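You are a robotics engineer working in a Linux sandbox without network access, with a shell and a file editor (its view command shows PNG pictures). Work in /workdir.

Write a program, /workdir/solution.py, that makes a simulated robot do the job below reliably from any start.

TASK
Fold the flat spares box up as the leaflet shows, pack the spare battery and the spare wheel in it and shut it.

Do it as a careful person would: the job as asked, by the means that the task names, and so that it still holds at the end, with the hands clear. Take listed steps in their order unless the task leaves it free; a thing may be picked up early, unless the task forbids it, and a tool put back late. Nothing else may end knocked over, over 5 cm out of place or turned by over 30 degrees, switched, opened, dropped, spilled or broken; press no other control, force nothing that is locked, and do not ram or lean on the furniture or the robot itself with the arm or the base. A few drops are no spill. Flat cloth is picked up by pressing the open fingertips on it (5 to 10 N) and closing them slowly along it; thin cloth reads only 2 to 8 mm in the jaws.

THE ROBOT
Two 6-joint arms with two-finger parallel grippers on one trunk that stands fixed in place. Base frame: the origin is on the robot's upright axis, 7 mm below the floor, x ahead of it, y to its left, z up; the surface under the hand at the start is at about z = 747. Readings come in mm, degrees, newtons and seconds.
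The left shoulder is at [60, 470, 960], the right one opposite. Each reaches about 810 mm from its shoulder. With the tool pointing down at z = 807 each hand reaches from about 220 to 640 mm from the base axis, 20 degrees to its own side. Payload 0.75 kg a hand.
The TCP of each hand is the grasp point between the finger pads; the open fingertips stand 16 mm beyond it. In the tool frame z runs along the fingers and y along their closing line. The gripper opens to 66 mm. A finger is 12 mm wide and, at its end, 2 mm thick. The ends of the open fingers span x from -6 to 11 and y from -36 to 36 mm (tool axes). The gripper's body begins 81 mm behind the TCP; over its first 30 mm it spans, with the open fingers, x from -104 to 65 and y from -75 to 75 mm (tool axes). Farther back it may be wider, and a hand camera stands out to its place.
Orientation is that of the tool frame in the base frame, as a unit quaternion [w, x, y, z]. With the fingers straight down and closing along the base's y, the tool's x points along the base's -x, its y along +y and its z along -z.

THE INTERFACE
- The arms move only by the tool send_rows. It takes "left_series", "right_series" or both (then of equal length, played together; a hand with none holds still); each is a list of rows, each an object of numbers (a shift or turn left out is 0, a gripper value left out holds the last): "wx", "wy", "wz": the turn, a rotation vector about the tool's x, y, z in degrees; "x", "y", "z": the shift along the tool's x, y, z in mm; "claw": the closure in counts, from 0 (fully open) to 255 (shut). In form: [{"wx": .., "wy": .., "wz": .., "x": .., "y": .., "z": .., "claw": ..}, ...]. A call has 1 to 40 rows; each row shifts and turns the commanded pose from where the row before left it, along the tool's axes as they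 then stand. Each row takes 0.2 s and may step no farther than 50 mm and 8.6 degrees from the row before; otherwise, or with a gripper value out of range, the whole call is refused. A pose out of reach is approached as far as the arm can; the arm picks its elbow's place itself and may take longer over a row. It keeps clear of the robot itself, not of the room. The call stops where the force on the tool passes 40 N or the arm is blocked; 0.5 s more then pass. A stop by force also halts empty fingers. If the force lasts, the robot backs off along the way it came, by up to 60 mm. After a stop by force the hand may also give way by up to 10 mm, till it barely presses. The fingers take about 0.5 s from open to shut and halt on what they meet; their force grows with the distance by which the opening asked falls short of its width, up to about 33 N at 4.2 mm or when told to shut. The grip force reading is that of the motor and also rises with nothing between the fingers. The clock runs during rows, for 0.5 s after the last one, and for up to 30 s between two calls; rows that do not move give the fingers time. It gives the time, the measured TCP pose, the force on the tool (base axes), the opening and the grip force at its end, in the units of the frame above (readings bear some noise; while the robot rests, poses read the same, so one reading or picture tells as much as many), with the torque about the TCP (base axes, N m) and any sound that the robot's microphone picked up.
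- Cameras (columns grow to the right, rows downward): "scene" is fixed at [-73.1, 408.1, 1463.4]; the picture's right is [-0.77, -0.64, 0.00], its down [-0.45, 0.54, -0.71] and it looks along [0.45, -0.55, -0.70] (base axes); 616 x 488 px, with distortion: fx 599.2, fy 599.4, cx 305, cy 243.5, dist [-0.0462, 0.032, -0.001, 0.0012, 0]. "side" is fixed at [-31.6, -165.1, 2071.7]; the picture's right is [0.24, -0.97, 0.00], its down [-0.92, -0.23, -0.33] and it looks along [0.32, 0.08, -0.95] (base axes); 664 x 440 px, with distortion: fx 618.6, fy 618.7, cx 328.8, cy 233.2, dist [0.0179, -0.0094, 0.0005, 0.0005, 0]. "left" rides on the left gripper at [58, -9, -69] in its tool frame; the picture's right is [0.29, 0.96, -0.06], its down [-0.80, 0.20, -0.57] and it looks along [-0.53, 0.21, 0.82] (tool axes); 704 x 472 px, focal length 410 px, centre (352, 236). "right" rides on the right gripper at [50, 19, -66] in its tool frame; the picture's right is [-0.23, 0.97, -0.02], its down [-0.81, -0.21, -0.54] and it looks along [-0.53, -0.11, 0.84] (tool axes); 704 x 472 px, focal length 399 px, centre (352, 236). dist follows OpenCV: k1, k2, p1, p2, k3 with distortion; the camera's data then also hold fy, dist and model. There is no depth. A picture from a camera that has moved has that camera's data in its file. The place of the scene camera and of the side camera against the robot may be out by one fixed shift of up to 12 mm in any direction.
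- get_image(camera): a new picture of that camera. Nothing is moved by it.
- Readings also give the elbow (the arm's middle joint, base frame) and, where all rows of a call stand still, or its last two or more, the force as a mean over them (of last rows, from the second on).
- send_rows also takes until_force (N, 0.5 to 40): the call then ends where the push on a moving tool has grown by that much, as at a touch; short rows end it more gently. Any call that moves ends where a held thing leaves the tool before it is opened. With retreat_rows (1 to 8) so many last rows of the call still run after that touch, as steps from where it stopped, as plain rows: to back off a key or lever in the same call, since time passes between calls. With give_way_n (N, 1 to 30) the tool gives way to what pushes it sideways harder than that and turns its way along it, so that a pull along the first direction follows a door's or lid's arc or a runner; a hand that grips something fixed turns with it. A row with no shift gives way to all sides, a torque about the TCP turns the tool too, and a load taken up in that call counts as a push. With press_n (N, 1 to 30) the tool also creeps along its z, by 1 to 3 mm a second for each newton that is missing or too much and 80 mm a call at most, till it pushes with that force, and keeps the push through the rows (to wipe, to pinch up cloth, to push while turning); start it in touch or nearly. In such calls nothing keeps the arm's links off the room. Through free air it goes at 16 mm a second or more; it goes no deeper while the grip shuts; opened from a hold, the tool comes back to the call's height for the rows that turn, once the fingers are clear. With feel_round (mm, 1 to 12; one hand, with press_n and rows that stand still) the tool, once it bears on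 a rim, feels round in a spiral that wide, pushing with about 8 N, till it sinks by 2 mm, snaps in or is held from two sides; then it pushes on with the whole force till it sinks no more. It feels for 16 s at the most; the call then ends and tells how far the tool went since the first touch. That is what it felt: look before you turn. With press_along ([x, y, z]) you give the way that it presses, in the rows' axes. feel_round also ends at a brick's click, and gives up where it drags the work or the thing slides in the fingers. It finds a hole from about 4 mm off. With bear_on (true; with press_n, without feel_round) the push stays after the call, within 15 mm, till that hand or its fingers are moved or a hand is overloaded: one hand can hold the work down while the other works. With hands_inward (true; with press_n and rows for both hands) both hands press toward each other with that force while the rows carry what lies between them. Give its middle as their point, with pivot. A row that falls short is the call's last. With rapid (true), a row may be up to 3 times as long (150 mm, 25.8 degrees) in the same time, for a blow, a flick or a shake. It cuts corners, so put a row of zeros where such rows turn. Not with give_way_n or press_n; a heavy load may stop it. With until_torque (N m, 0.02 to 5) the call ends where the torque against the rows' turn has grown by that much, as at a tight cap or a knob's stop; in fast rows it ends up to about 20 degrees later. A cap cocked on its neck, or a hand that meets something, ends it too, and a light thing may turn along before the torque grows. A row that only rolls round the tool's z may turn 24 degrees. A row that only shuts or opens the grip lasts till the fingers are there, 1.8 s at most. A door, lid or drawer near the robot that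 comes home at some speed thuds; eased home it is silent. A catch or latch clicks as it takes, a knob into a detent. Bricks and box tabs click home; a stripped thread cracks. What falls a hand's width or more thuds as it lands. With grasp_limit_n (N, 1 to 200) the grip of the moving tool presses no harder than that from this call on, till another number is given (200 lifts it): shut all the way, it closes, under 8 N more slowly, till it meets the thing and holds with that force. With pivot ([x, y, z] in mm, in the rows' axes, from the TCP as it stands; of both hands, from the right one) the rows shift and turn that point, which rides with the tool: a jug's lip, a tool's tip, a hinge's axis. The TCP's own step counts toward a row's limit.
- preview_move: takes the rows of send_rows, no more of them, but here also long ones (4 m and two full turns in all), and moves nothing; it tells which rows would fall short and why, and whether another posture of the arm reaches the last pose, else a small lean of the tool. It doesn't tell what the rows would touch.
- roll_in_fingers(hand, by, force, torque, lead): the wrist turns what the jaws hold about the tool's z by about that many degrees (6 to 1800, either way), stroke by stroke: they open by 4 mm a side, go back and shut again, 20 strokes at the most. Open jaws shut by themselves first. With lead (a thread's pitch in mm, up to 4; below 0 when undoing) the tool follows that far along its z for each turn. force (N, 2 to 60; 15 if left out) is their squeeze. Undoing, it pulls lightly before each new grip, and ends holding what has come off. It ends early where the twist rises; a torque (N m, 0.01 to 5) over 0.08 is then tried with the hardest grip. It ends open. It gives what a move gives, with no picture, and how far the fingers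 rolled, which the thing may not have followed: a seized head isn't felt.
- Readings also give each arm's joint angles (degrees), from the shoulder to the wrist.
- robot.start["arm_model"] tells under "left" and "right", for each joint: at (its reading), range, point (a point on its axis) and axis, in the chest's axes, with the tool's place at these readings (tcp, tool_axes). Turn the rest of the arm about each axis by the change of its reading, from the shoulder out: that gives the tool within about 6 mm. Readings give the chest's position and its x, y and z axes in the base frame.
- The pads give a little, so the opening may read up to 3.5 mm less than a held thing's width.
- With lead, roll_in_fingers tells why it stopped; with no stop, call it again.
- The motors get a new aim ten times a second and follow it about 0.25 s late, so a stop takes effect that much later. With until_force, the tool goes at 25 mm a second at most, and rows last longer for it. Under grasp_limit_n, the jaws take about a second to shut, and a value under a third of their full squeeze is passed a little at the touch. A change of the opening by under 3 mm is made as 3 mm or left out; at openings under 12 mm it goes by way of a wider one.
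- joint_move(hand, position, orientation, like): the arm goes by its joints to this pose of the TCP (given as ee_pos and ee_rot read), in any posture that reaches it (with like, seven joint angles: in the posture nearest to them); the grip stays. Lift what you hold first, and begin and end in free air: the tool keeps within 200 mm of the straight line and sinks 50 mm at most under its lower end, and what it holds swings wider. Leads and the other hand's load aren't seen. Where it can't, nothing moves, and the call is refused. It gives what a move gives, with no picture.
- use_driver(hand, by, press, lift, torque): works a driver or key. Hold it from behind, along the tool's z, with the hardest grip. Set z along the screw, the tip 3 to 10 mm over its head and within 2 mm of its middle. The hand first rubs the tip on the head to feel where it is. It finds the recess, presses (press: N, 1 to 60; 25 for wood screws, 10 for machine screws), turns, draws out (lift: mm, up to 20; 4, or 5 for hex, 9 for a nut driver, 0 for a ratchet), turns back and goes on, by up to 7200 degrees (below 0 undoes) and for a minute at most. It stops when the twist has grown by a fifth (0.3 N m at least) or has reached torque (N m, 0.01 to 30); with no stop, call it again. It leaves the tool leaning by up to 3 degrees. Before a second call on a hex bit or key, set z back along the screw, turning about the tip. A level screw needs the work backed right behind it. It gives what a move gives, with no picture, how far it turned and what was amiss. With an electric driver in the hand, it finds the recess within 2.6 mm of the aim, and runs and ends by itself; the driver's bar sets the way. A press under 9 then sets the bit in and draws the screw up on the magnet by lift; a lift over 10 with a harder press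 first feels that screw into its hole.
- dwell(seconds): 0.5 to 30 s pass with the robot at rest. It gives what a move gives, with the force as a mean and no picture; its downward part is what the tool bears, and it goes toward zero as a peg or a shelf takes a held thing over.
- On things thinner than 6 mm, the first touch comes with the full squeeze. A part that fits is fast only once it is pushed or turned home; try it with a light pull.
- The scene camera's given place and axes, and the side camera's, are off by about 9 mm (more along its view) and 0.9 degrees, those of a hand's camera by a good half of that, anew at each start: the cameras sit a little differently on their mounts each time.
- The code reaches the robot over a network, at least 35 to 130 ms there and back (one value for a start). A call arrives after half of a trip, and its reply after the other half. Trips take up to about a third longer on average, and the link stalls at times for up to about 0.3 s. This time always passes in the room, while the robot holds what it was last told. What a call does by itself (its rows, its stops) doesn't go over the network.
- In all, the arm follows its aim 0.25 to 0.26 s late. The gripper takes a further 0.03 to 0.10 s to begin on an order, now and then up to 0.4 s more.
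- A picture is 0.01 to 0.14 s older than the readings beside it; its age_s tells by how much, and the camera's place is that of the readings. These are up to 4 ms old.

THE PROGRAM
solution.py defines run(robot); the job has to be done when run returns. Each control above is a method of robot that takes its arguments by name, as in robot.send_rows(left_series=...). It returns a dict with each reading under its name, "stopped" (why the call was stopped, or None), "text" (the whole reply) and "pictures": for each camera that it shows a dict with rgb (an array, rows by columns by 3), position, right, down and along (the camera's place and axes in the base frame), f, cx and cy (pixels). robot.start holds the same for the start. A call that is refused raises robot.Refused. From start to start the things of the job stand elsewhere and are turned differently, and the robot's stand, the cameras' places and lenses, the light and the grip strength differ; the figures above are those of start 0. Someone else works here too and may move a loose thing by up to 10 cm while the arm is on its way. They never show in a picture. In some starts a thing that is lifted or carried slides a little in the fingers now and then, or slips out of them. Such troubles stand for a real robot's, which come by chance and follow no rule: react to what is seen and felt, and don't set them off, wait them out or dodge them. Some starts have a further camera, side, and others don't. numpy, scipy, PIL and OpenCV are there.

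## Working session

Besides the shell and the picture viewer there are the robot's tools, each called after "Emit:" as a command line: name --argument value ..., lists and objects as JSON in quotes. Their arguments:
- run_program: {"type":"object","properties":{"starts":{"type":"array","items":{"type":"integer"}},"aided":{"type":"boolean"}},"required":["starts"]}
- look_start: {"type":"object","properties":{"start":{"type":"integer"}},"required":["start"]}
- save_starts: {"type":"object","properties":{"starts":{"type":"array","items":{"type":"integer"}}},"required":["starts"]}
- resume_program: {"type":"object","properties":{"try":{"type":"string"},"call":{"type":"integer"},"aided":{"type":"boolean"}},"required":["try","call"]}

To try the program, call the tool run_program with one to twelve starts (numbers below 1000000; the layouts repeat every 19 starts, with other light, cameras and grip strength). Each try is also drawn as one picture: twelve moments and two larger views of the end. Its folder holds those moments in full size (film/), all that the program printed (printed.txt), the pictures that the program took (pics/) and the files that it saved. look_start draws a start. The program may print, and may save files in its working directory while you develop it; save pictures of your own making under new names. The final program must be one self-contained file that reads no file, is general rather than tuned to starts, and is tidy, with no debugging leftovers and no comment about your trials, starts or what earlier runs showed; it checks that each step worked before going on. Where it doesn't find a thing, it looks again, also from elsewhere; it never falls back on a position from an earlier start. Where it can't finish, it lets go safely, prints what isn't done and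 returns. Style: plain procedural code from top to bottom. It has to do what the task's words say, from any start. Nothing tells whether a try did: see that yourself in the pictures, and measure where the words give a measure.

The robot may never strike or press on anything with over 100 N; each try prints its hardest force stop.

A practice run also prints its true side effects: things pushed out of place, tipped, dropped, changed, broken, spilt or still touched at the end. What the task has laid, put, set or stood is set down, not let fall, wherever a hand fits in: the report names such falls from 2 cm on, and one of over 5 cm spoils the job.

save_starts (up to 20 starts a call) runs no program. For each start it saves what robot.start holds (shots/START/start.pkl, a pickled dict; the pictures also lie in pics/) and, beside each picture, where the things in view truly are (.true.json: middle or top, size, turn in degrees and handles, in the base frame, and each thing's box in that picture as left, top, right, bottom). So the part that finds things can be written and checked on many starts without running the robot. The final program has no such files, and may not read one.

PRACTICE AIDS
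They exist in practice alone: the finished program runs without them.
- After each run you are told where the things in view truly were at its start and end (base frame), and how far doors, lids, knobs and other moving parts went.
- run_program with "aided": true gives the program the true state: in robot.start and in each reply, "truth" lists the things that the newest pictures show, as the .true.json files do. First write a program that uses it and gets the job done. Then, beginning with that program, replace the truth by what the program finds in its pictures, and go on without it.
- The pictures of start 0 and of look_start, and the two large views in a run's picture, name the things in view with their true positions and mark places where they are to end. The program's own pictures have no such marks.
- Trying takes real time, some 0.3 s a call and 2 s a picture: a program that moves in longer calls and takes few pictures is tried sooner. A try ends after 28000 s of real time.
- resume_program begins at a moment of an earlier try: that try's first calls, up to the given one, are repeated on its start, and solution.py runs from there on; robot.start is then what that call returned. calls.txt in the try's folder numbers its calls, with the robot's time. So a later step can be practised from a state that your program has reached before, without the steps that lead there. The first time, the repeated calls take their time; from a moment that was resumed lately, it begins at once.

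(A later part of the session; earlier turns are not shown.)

View /workdir/pics/m_scene0.png

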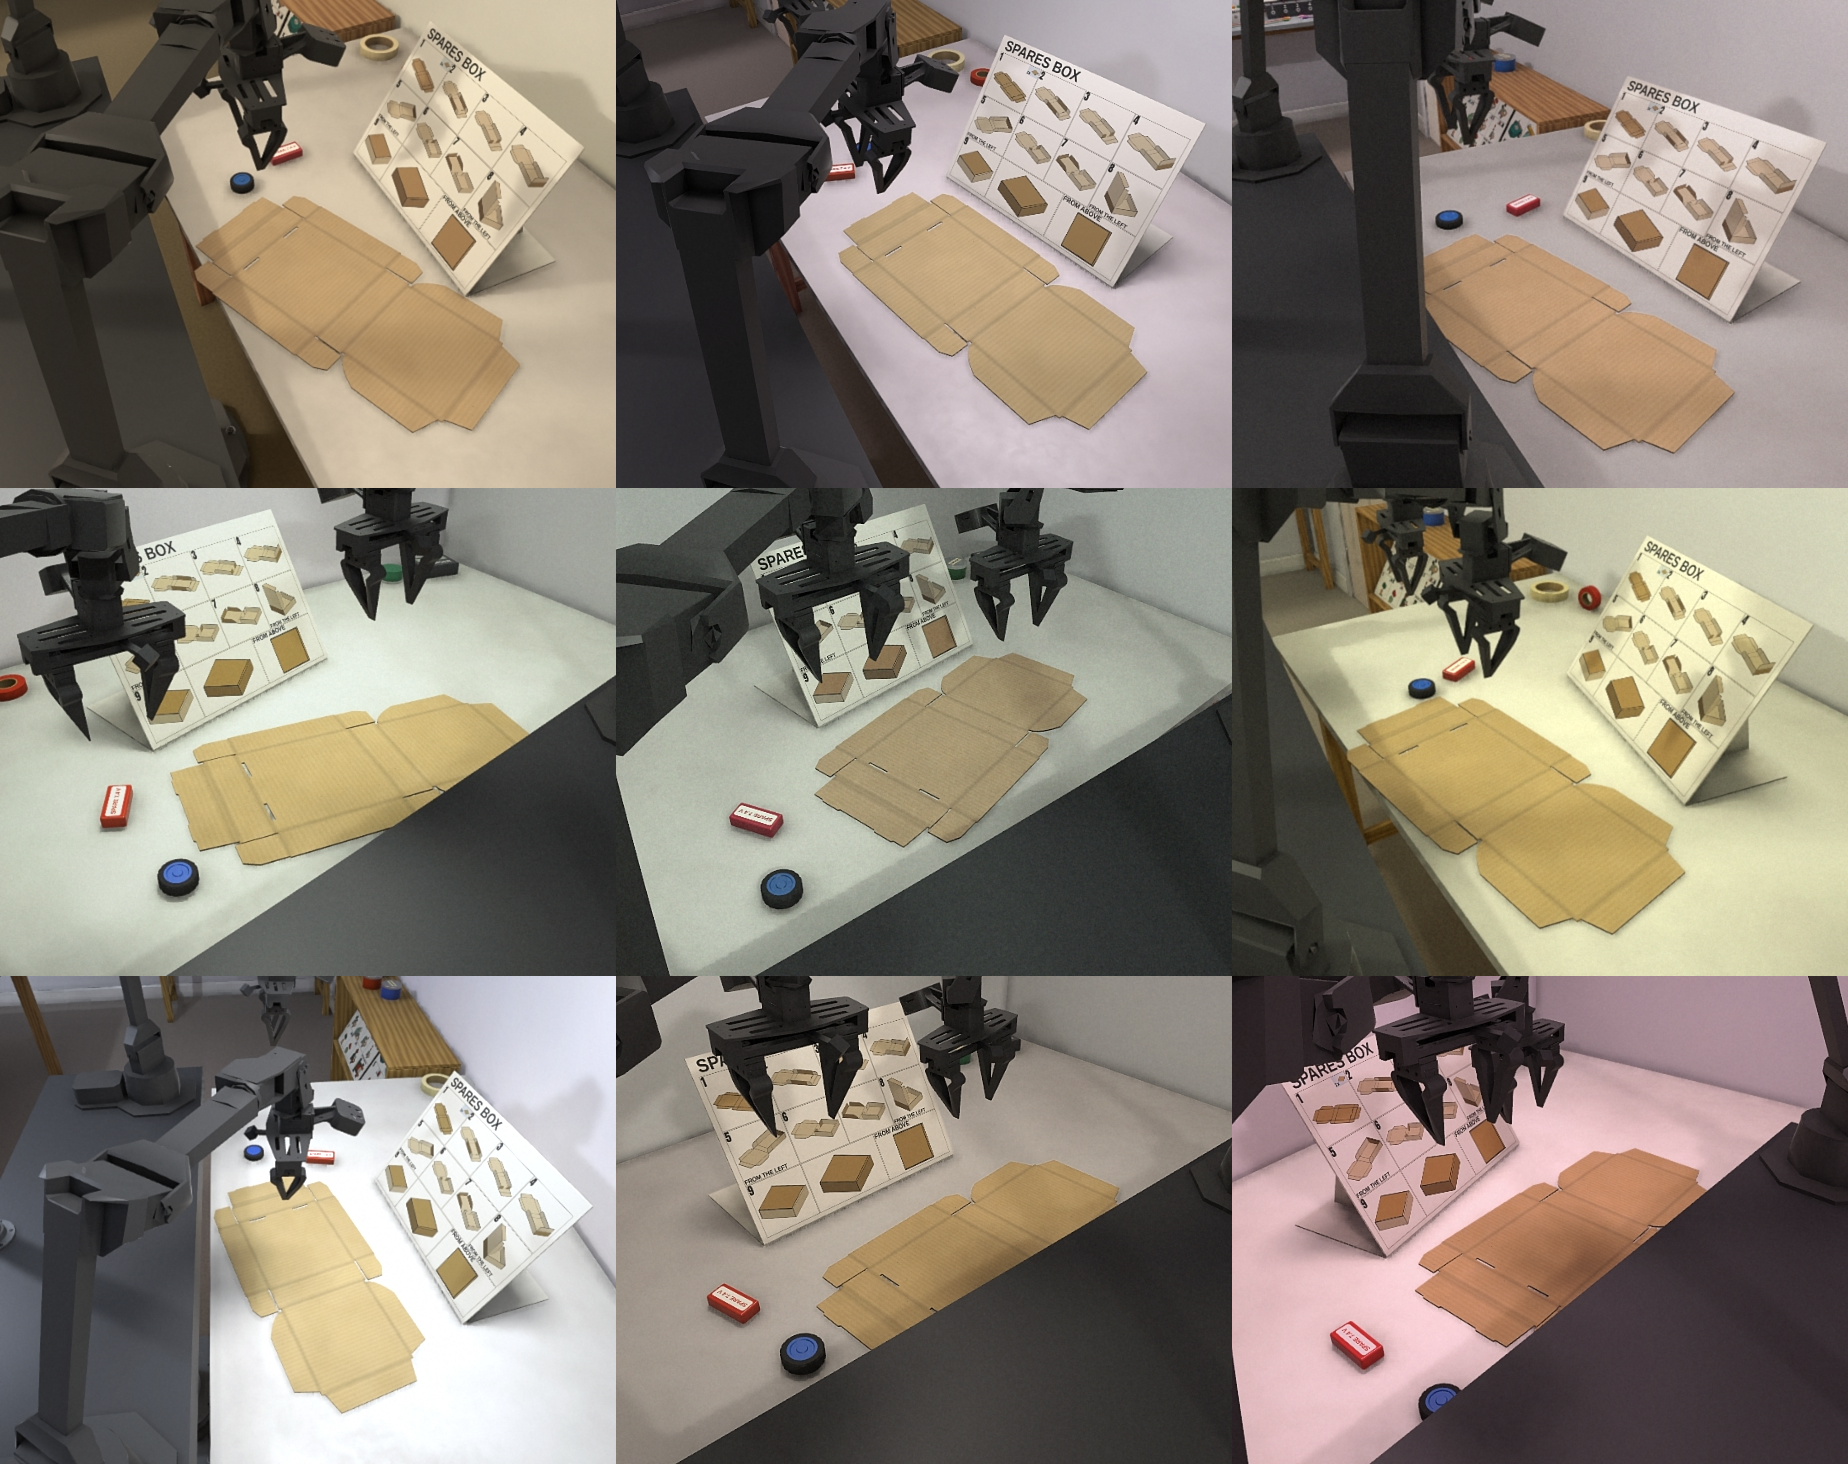

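View /workdir/pics/m_scene1.png

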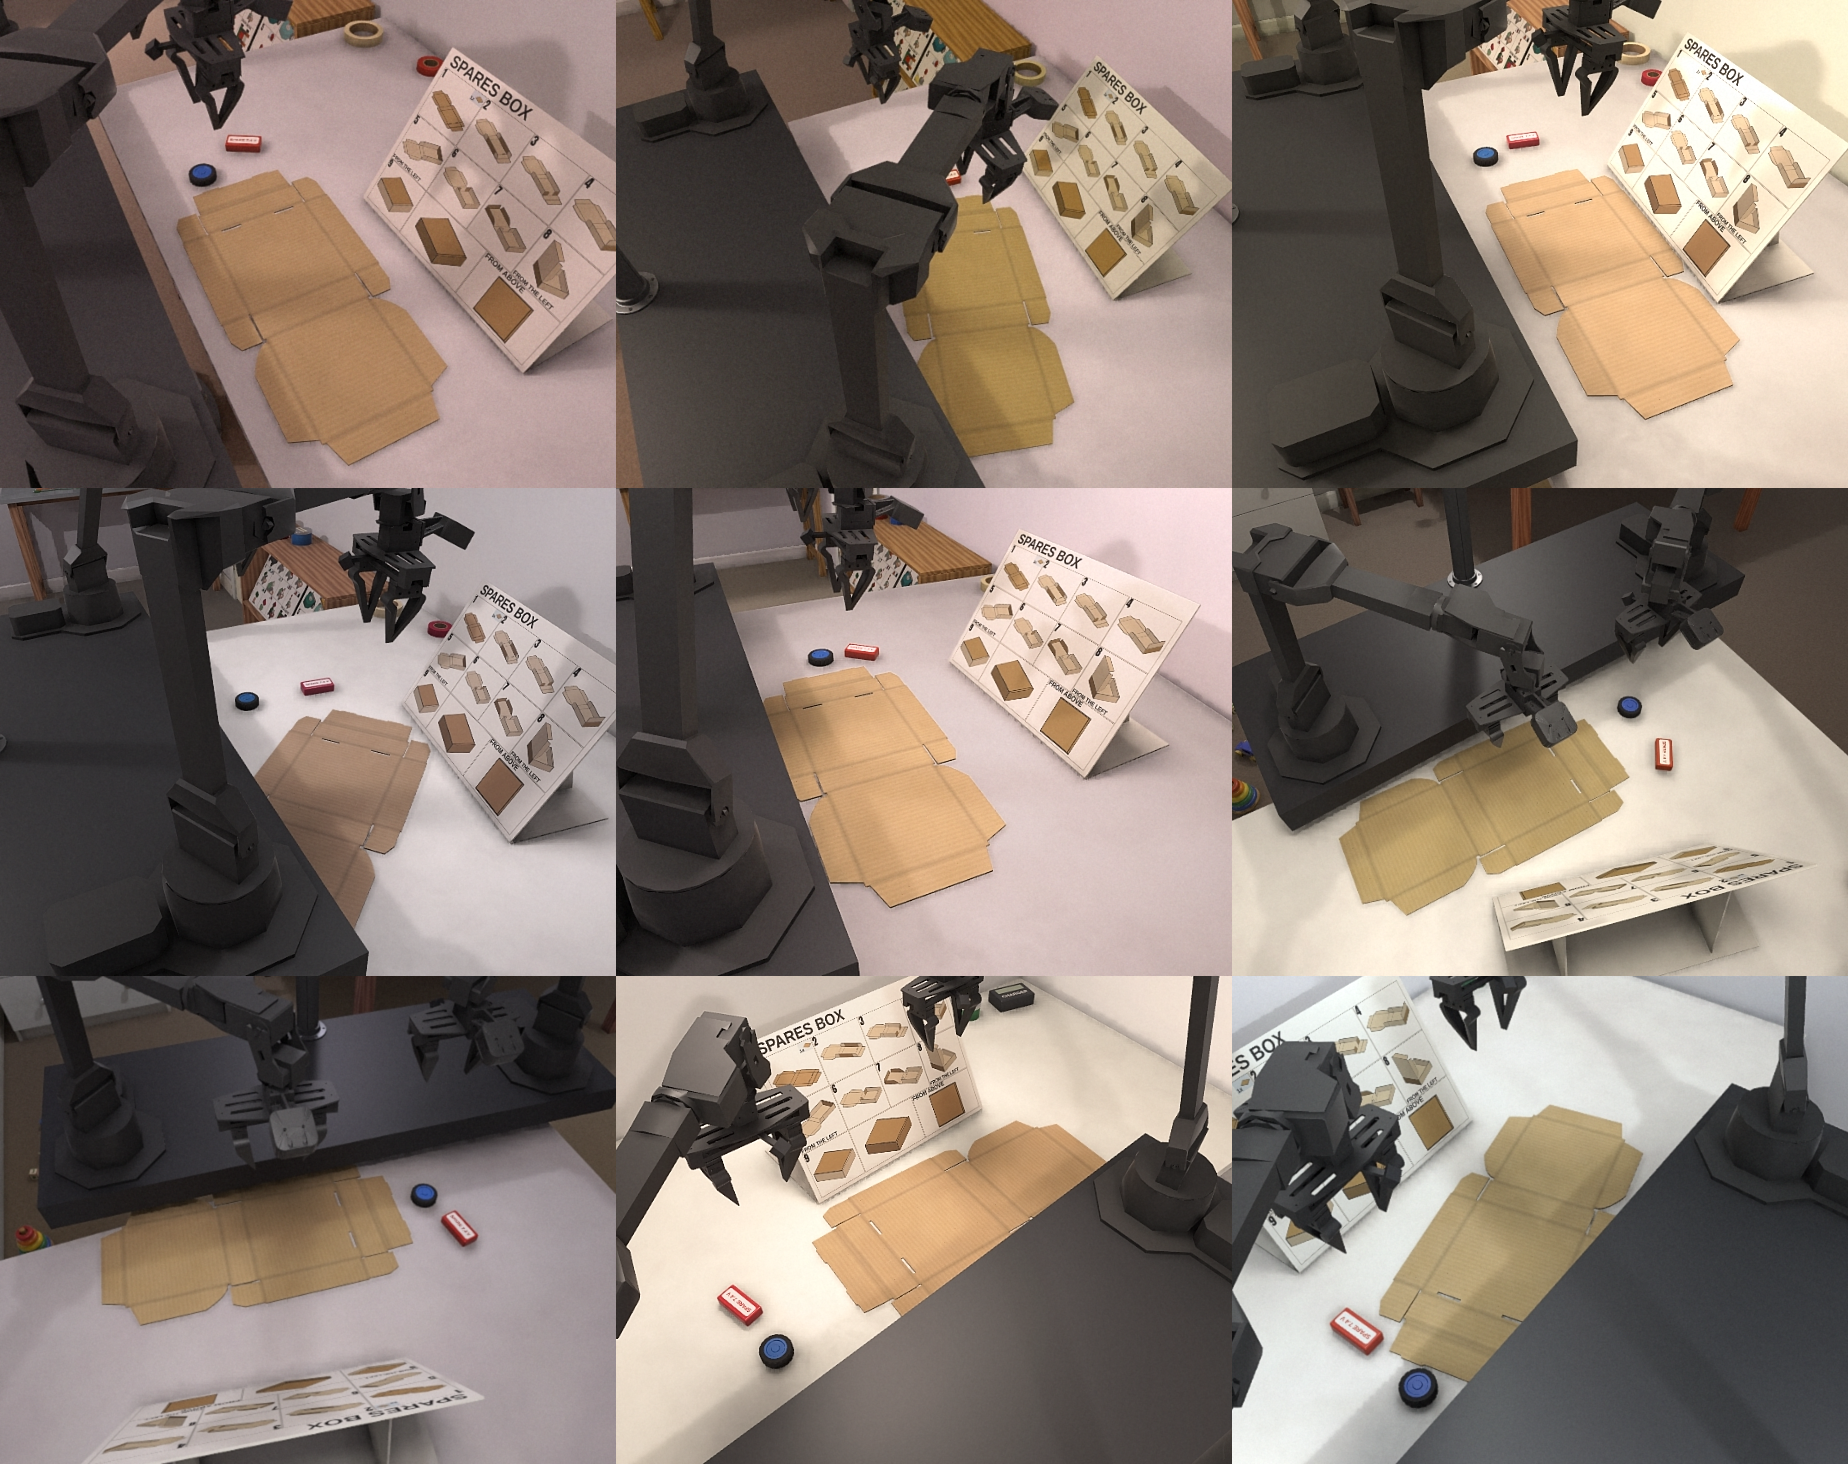

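View /workdir/pics/m_side1.png

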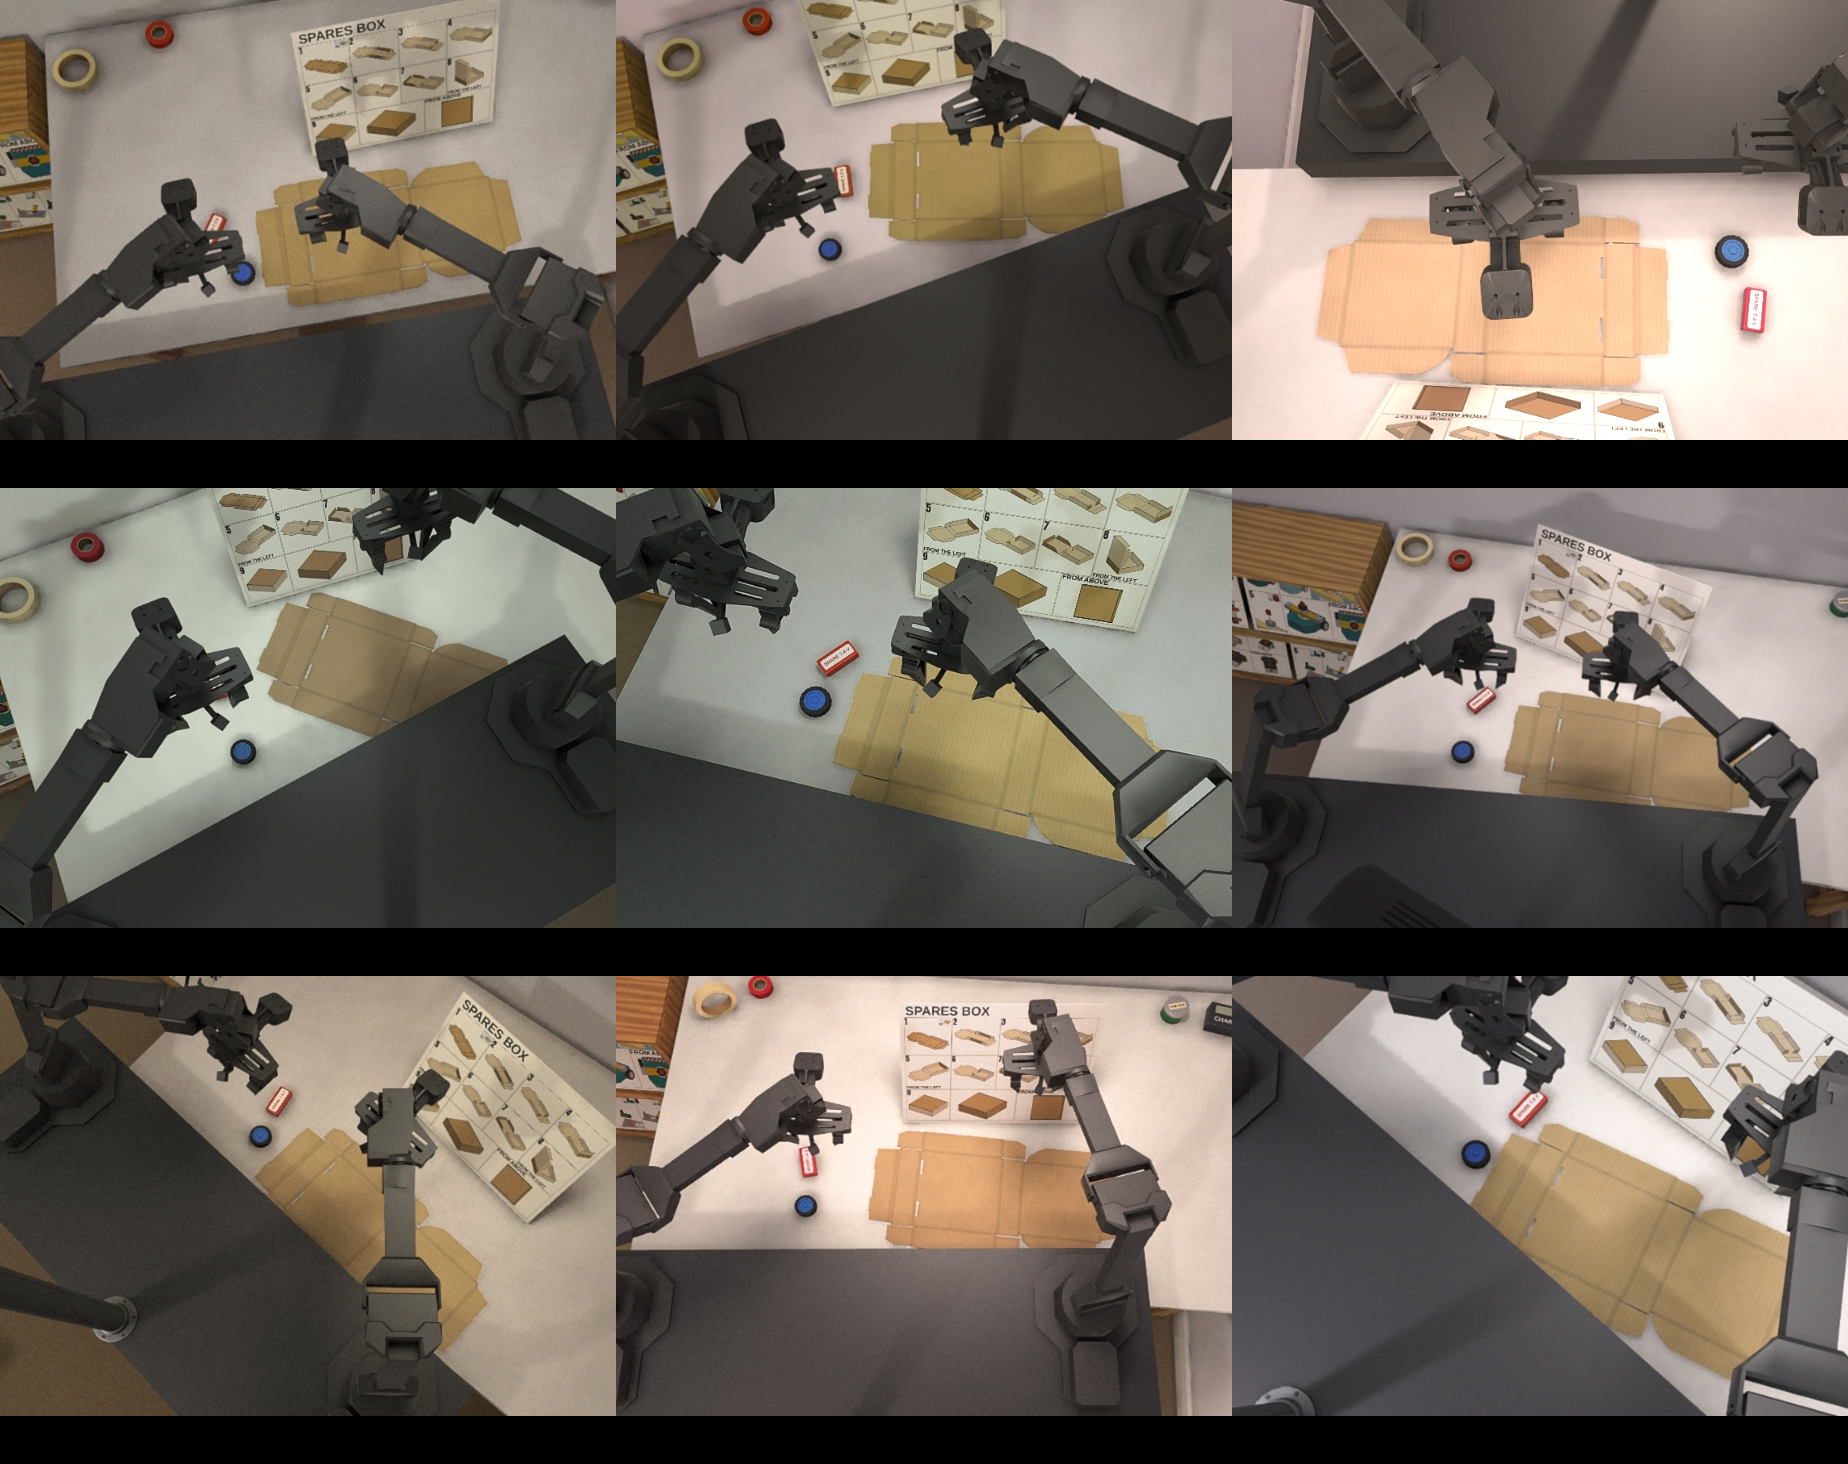

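```bash
cd /workdir; cat > solution.py <<'E'
import numpy as np, pickle
from scipy.spatial.transform import Rotation as Rot
def quat(q): return Rot.from_quat([q[1],q[2],q[3],q[0]]).as_matrix()
DOWN=np.diag([-1.,1,-1])
def rz(a): return Rot.from_euler('z',a,degrees=True).as_matrix()
def ry(a): return Rot.from_euler('y',a,degrees=True).as_matrix()
def rx(a): return Rot.from_euler('x',a,degrees=True).as_matrix()
def run(robot):
    S=robot.start
    cmd={h:(np.array(S[h+'_ee_pos']),quat(S[h+'_ee_rot'])) for h in('left','right')}
    log=[]
    def go(h,p,R,claw=None,n=None):
        p0,R0=cmd[h]; p=np.array(p,float)
        rv=Rot.from_matrix(R0.T@R).as_rotvec()
        n=n or int(max(1,np.ceil(np.linalg.norm(p-p0)/30),np.ceil(np.degrees(np.linalg.norm(rv))/7)))
        rows=[];Rc=R0
        for i in range(n):
            d=Rc.T@(p-p0)/n; w=np.degrees(rv)/n
            row=dict(x=d[0],y=d[1],z=d[2],wx=w[0],wy=w[1],wz=w[2])
            if claw is not None: row['claw']=claw
            rows.append({k:float(v) for k,v in row.items()}); Rc=Rc@Rot.from_rotvec(rv/n).as_matrix()
        r=robot.send_rows(**{h+'_series':rows})
        cmd[h]=(p,R)
        print('GO',h,p,'err',np.round(np.array(r[h+'_ee_pos'])-p,1),np.round(Rot.from_matrix(quat(r[h+'_ee_rot'])@R.T).as_rotvec(degrees=True),1),r[h+'_force'],r['stopped'],list(r['pictures']),r['time_s'])
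        return r
    def pic(c):
        r=robot.get_image(camera=c); log.append(r); return r
    print([t['name'] for t in S['truth']] if 'truth' in S else S.keys())
    r=go('left',[330,330,1050],DOWN)
    print(r['text']); print(r.keys())
    r=go('right',[380,-150,1080],ry(-25)@DOWN); r=pic('right'); print(r['text'],r.keys())
    r=go('right',[480,-100,1020],ry(-25)@DOWN); pic('right')
    r=go('right',[480,-250,1020],ry(-25)@DOWN); pic('right')
    r=go('right',[480,-250,940],ry(-25)@DOWN); pic('right')
    r=go('right',[480,-100,940],ry(-25)@DOWN); pic('right')
    for i in range(3): go('right',[480,-100,940],ry(-25)@DOWN)
    r=go('right',[350,-350,1000],ry(25)@DOWN); r=pic('right');print(r.get('truth'))
    r=go('right',[370,-100,1000],ry(25)@DOWN); pic('right')
    r=go('right',[390,30,920],ry(25)@DOWN); pic('right')
    r=go('right',[390,30,920],DOWN,claw=255); pic('right'); pic('scene')
    r=go('right',[330,-600,1050],DOWN); pic('scene'); r=pic('side'); print(r.get('truth'))
    pickle.dump(log,open('log.pkl','wb'))
E
```

```text
(no output)
```

Emit:
run_program --starts '[0]' --aided true

```text
start 0: the program ran to its end; ended at 27 s after 26 calls; force stops 0; side effects: none; picture: runs/002_start0/film.png
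truly, at the start (base frame, mm): flat spares box middle [379.0, -110.0, 748.0], turned 171.0 degrees; spare battery middle [469.0, 117.0, 756.0], turned -18.0 degrees; flat spares box inside top [378.0, -112.0, 750.0], turned 171.0 degrees; spare wheel middle [322.0, 185.0, 756.0], turned -71.0 degrees; flat spares box inner wall middle [407.0, 63.0, 748.0], turned to 0.0 degrees (shut 90.0, open 0.0); flat spares box right front ear middle [285.0, 29.0, 748.0], turned to -0.0 degrees (shut 90.0, open 0.0); flat spares box wall top middle [403.0, 36.0, 748.0], turned to -0.0 degrees (shut 90.0, open 0.0); flat spares box front wall middle [398.0, 9.0, 748.0], turned to -0.0 degrees (shut 90.0, open 0.0); flat spares box right side middle [265.0, -91.0, 748.0], turned to 0.0 degrees (shut 90.0, open 0.0); flat spares box right back ear middle [245.0, -210.0, 748.0], turned to 0.0 degrees (shut 90.0, open 0.0); flat spares box left front ear middle [513.0, -8.0, 748.0], turned to -0.0 degrees (shut 90.0, open 0.0); flat spares box back wall middle [359.0, -229.0, 748.0], turned to -0.0 degrees (shut 90.0, open 0.0); flat spares box right lid wing middle [236.0, -329.0, 748.0], turned to 0.0 degrees (shut 90.0, open 0.0); flat spares box left side middle [493.0, -129.0, 748.0], turned to 0.0 degrees (shut 90.0, open 0.0); flat spares box lid middle [340.0, -343.0, 748.0], turned to 0.0 degrees (shut 90.0, open 0.0); flat spares box left back ear middle [473.0, -248.0, 748.0], turned to 0.0 degrees (shut 90.0, open 0.0)
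truly, at the end (base frame, mm): flat spares box middle [379.0, -110.0, 748.0], turned 171.0 degrees; spare battery middle [469.0, 117.0, 756.0], turned -18.0 degrees; flat spares box inside top [378.0, -112.0, 750.0], turned 171.0 degrees; spare wheel middle [322.0, 185.0, 756.0], turned -71.0 degrees; flat spares box inner wall middle [407.0, 63.0, 748.0], turned to 0.0 degrees (shut 90.0, open 0.0); flat spares box lid flap middle [323.0, -453.0, 748.0], turned to 0.0 degrees (shut 90.0, open 0.0); flat spares box wall top middle [403.0, 36.0, 748.0], turned to -0.0 degrees (shut 90.0, open 0.0); flat spares box right front ear middle [285.0, 29.0, 748.0], turned to -0.0 degrees (shut 90.0, open 0.0); flat spares box front wall middle [398.0, 9.0, 748.0], turned to -0.0 degrees (shut 90.0, open 0.0)
truly, parts that move: flat spares box inner wall turns from 90 (shut) to 0 (open) degrees: 0 at the start, 0 to 0 on the way, 0 at the end; flat spares box right front ear turns from 90 (shut) to 0 (open) degrees: -0 at the start, -0 to -0 on the way, -0 at the end; flat spares box wall top turns from 90 (shut) to 0 (open) degrees: -0 at the start, -0 to -0 on the way, -0 at the end; flat spares box front wall turns from 90 (shut) to 0 (open) degrees: -0 at the start, -0 to -0 on the way, -0 at the end; flat spares box right side turns from 90 (shut) to 0 (open) degrees: 0 at the start, 0 to 0 on the way, 0 at the end; flat spares box right back ear turns from 90 (shut) to 0 (open) degrees: 0 at the start, 0 to 0 on the way, 0 at the end; flat spares box left front ear turns from 90 (shut) to 0 (open) degrees: -0 at the start, -0 to -0 on the way, -0 at the end; flat spares box back wall turns from 90 (shut) to 0 (open) degrees: -0 at the start, -0 to -0 on the way, -0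 at the end
'turns', 'axis': [0.16, 0.99, 0.0], 'pivot': [288.0, -95.0, 748.0], 'now': 0.0, 'shut_open': [90.0, 0.0]}, {'name': 'flat spares box inner wall', 'centre': [407.0, 63.0, 748.0], 'handles': [[410.0, 78.0, 748.0]], 'moves': 'turns', 'axis': [0.99, -0.16, 0.0], 'pivot': [403.0, 39.0, 748.0], 'now': 0.0, 'shut_open': [90.0, 0.0]}, {'name': 'flat spares box wall top', 'centre': [403.0, 36.0, 748.0], 'moves': 'turns', 'axis': [0.99, -0.16, 0.0], 'pivot': [402.0, 32.0, 748.0], 'now': -0.0, 'shut_open': [90.0, 0.0]}]
GO right [ 370. -100. 1000.] err [ 4.1 -0.9  1.8] [ 0.4 -0.   0.1] [-14.9, -14.3, -5.0] None [] 18.4
GO right [390.  30. 920.] err [ -9.  -87.2  56.9] [ 1.7 -1.  -0.5] [-7.1, -5.9, -3.8] None [] 19.6
GO right [390.  30. 920.] err [-13.8 -91.9  43.3] [-0.8  1.3  0.1] [11.9, 15.2, 2.8] None [] 21.2
GO right [ 330. -600. 1050.] err [-15.6 -88.4  44.7] [ 1.3 -0.1 -0.1] [-7.5, 6.4, -7.1] None [] 26.6
[{'name': 'flat spares box', 'centre': [379.0, -110.0, 748.0], 'size': [183.0, 193.0, 3.0], 'yaw': 171.0, 'tilt': 0, 'foot_top_z': [747.0, 750.0]}, {'name': 'spare battery', 'centre': [469.0, 117.0, 756.0], 'size': [70.0, 34.0, 19.0], 'yaw': -18.0, 'tilt': 0, 'foot_top_z': [747.0, 766.0]}, {'name': 'flat spares box inside', 'top': [378.0, -112.0, 750.0], 'size': [156.0, 156.0], 'yaw': 171.0}, {'name': 'spare wheel', 'centre': [322.0, 185.0, 756.0], 'size': [48.0, 48.0, 19.0], 'yaw': -71.0, 'tilt': 0, 'foot_top_z': [747.0, 766.0]}, {'name': 'flat spares box inner wall', 'centre': [407.0, 63.0, 748.0], 'handles': [[410.0, 78.0, 748.0]], 'moves': 'turns', 'axis': [0.99, -0.16, 0.0], 'pivot': [403.0, 39.0, 748.0], 'now': 0.0, 'shut_open': [90.0, 0.0]}, {'name': 'flat spares box lid flap', 'centre': [323.0, -453.0, 748.0], 'handles': [[321.0, -465.0, 748.0]], 'moves':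 'turns', 'axis': [-0.99, 0.16, 0.0], 'pivot': [326.0, -433.0, 748.0], 'now': 0.0, 'shut_open': [90.0, 0.0]}, {'name': 'flat spares box wall top', 'centre': [403.0, 36.0, 748.0], 'moves': 'turns', 'axis': [0.99, -0.16, 0.0], 'pivot': [402.0, 32.0, 748.0], 'now': -0.0, 'shut_open': [90.0, 0.0]}, {'name': 'flat spares box right front ear', 'centre': [285.0, 29.0, 748.0], 'handles': [[292.0, 51.0, 748.0]], 'moves': 'turns', 'axis': [0.99, -0.16, 0.0], 'pivot': [279.0, 1.0, 748.0], 'now': -0.0, 'shut_open': [90.0, 0.0]}, {'name': 'flat spares box front wall', 'centre': [398.0, 9.0, 748.0], 'moves': 'turns', 'axis': [0.99, -0.16, 0.0], 'pivot': [394.0, -15.0, 748.0], 'now': -0.0, 'shut_open': [90.0, 0.0]}]
```

```bash
cd /workdir; ls -R runs | head -60; cut -c1-300 runs/002_start0/printed.txt; cut -c1-200 runs/002_start0/calls.txt
```

```text
runs:
002_start0

runs/002_start0:
calls.txt
film
film.png
log.pkl
pics
printed.txt
solution.py

runs/002_start0/film:
00_0s.png
01_5s.png
02_5s.png
03_10s.png
04_16s.png
05_21s.png
06_21s.png
07_22s.png
08_27s.png
09_27s.png
10_27s.png
11_27s.png

runs/002_start0/pics:
000_left.json
000_left.png
000_right.json
000_right.png
000_scene.json
000_scene.png
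000_side.json
000_side.png
003_right.json
003_right.png
006_right.json
006_right.png
008_right.json
008_right.png
010_right.json
010_right.png
012_right.json
012_right.png
019_right.json
019_right.png
021_right.json
021_right.png
023_right.json
023_right.png
026_right.json
026_right.png
027_scene.json
027_scene.png
030_scene.json
030_scene.png
031_side.json
031_side.png
['flat spares box', 'spare battery', 'flat spares box inside', 'spare wheel', 'flat spares box inner wall', 'flat spares box right front ear', 'flat spares box wall top', 'flat spares box front wall', 'flat spares box right side', 'flat spares box right back ear', 'flat spares box left front ear', '
GO left [ 330.  330. 1050.] err [ 1.  -2.2 -3.5] [ 0.   0.2 -0.1] [7.9, -5.4, 2.5] None [] 2.0
time_s: 2.0
left_ee_pos: [331.0, 327.8, 1046.5]
left_ee_rot: [-0.002, 0.001, 1.0, 0.0]
left_force: [7.9, -5.4, 2.5]
left_torque: [-0.14, -0.25, 0.01]
left_finger_gap: 66.0
left_grasp_force: 0.2
left_joint angles: [27.6, -9.8, 0.0, 103.6, 0.1, 86.5, 27.4]
left_elbow: [67.0, 467.0, 1266.1]
right_ee_pos: [264.9, -118.9, 1069.1]
right_ee_rot: [-0.004, 0.0, 1.0, -0.006]
right_force: [-3.0, -4.6, -3.5]
right_torque: [0.16, -0.16, 0.0]
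right_finger_gap: 66.0
right_grasp_force: 0.0
right_joint angles: [59.8, 9.9, 0.0, 75.6, 0.0, 95.3, 59.7]
right_elbow: [116.1, -375.1, 1245.2]
left joints allow a turn about the tool's z of: [200.0, -140.0]
chest position: [-0.0, -0.0, 959.9]
chest axes: [[1.0, 0.0, 0.0], [0.0, 1.0, 0.0], [0.0, 0.0, 1.0]]
dict_keys(['stopped', 'text', 'time_s', 'left_ee_pos', 'left_ee_rot', 'left_force', 'left_torque', 'left_finger_gap', 'left_grasp_force', 'left_joint angles', 'left_elbow', 'right_ee_pos', 'right_ee_rot', 'right_force', 'right_torque', 'right_finger_gap', 'right_grasp_force', 'right_joint angles', '
GO right [ 380. -150. 1080.] err [-2.5  5.2 -6.2] [-0.6  1.3 -0. ] [8.0, 11.5, 4.5] None [] 3.5
taken dict_keys(['stopped', 'text', 'taken', 'truth', 'pictures'])
GO right [ 480. -100. 1020.] err [-1.4 -1.1  4.3] [ 0.3 -0.1  0.2] [-10.5, -11.8, -5.9] None [] 5.2
GO right [ 480. -250. 1020.] err [ 1.3  3.6 -8.5] [-0.2  1.3 -0. ] [9.8, 8.7, 3.0] None [] 7.0
GO right [ 480. -250.  940.] err [0.  0.5 7.3] [ 0.9 -0.3  0.1] [2.4, 0.5, 4.1] None [] 8.4
GO right [ 480. -100.  940.] err [ 0.1 -3.8  3.9] [0.3 0.2 0.2] [-9.9, -10.3, -2.8] None [] 10.2
GO right [ 480. -100.  940.] err [ 0.7 -2.9  4.2] [0.3 0.2 0.1] [-10.2, -11.6, -2.2] None [] 11.2
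GO right [ 480. -100.  940.] err [ 0.7 -2.9  4.2] [0.3 0.2 0.1] [-9.5, -11.6, -2.7] None [] 12.0
GO right [ 480. -100.  940.] err [ 0.7 -2.9  4.2] [0.3 0.2 0.1] [-8.4, -11.3, -1.9] None [] 12.9
GO right [ 350. -350. 1000.] err [ 3.8  3.1 -8.7] [0.5 0.8 0.1] [10.6, 3.8, 0.3] None [] 15.6
[{'name': 'flat spares box', 'centre': [379.0, -110.0, 748.0], 'size': [183.0, 193.0, 3.0], 'yaw': 171.0, 'tilt': 0, 'foot_top_z': [747.0, 750.0]}, {'name': 'spare battery', 'centre': [469.0, 117.0, 756.0], 'size': [70.0, 34.0, 19.0], 'yaw': -18.0, 'tilt': 0, 'foot_top_z': [747.0, 766.0]}, {'name': 
GO right [ 370. -100. 1000.] err [ 4.1 -0.9  1.8] [ 0.4 -0.   0.1] [-14.9, -14.3, -5.0] None [] 18.4
GO right [390.  30. 920.] err [ -9.  -87.2  56.9] [ 1.7 -1.  -0.5] [-7.1, -5.9, -3.8] None [] 19.6
GO right [390.  30. 920.] err [-13.8 -91.9  43.3] [-0.8  1.3  0.1] [11.9, 15.2, 2.8] None [] 21.2
GO right [ 330. -600. 1050.] err [-15.6 -88.4  44.7] [ 1.3 -0.1 -0.1] [-7.5, 6.4, -7.1] None [] 26.6
[{'name': 'flat spares box', 'centre': [379.0, -110.0, 748.0], 'size': [183.0, 193.0, 3.0], 'yaw': 171.0, 'tilt': 0, 'foot_top_z': [747.0, 750.0]}, {'name': 'spare battery', 'centre': [469.0, 117.0, 756.0], 'size': [70.0, 34.0, 19.0], 'yaw': -18.0, 'tilt': 0, 'foot_top_z': [747.0, 766.0]}, {'name': 
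1 2.0 s send_rows
2 3.5 s send_rows
3 3.6 s get_image
4 5.2 s send_rows
5 5.4 s get_image
6 7.0 s send_rows
7 7.2 s get_image
8 8.4 s send_rows
9 8.5 s get_image
10 10.2 s send_rows
11 10.3 s get_image
12 11.2 s send_rows
13 12.0 s send_rows
14 12.9 s send_rows
15 15.6 s send_rows
16 15.7 s get_image
17 18.4 s send_rows
18 18.5 s get_image
19 19.6 s send_rows
20 19.8 s get_image
21 21.2 s send_rows
22 21.4 s get_image
23 21.5 s get_image
24 26.6 s send_rows
25 26.7 s get_image
26 26.8 s get_image
```

View /workdir/runs/002_start0/film.png

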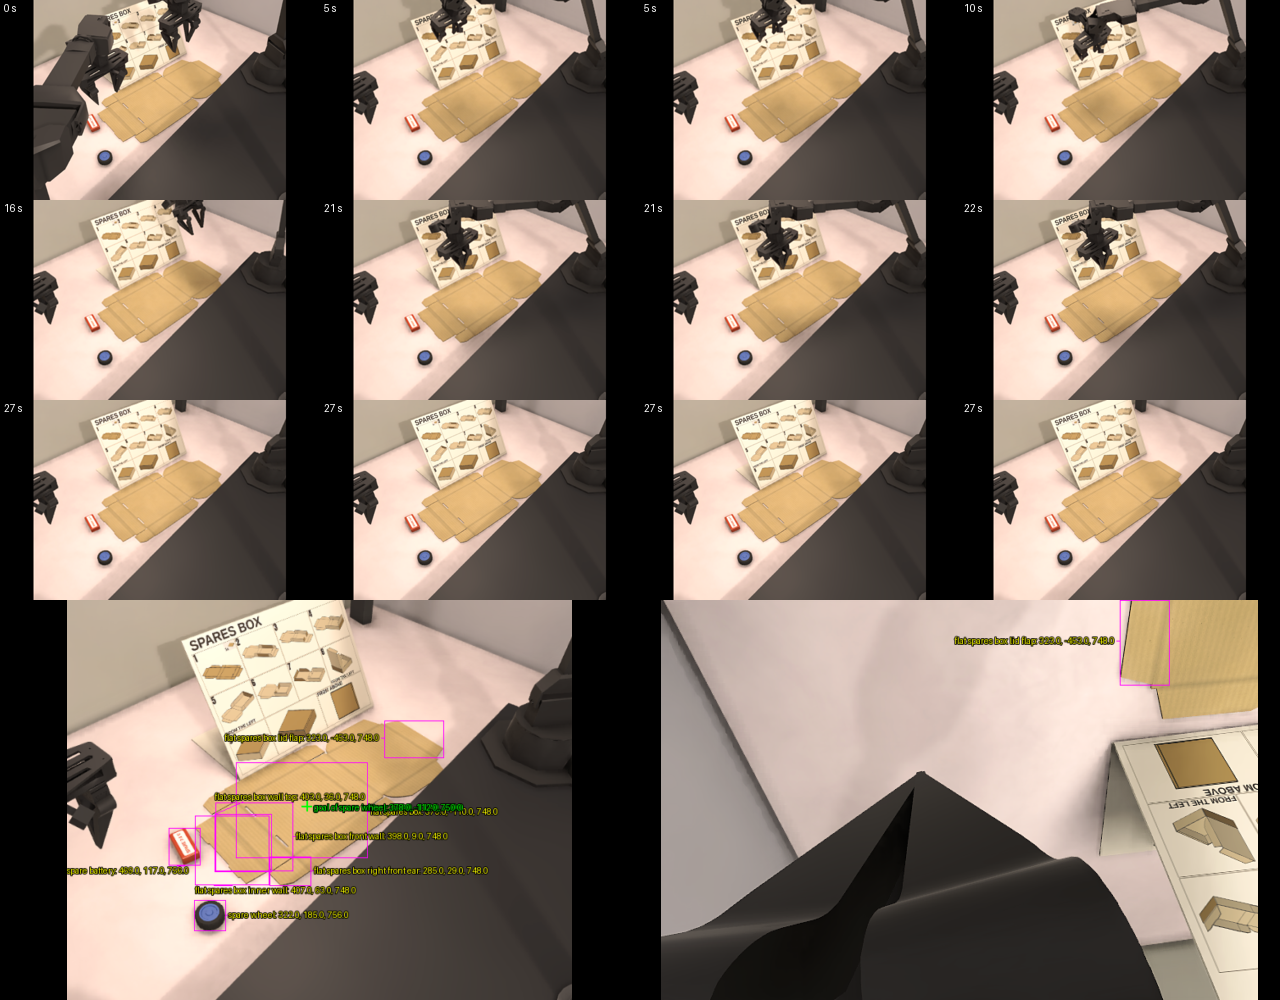

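```bash
cd /workdir; cat > mont.py <<'E'
import sys
from PIL import Image, ImageDraw
# usage: mont.py out cols scale [-r] files
out,cols,sc=sys.argv[1],int(sys.argv[2]),float(sys.argv[3]); fs=sys.argv[4:]
rot=fs[0]=='-r'
if rot: fs=fs[1:]
ims=[]
for f in fs:
    im=Image.open(f).convert('RGB')
    if rot and ('left' in f or 'right' in f): im=im.rotate(180)
    im=im.resize((int(im.width*sc),int(im.height*sc)),Image.LANCZOS)
    ImageDraw.Draw(im).text((3,3),f.split('/')[-1],fill=(0,255,0)); ims.append(im)
w=max(i.width for i in ims);h=max(i.height for i in ims)
W=Image.new('RGB',(w*cols,h*((len(ims)+cols-1)//cols)))
for i,im in enumerate(ims): W.paste(im,(w*(i%cols),h*(i//cols)))
W.save(out)
E
python3 mont.py pics/a.png 2 1.3 -r runs/002_start0/pics/0{03,06,08,10}_right.png;python3 mont.py pics/b.png 2 1.3 -r runs/002_start0/pics/0{19,21,23}_right.png runs/002_start0/pics/031_side.png
```

```text
(no output)
```

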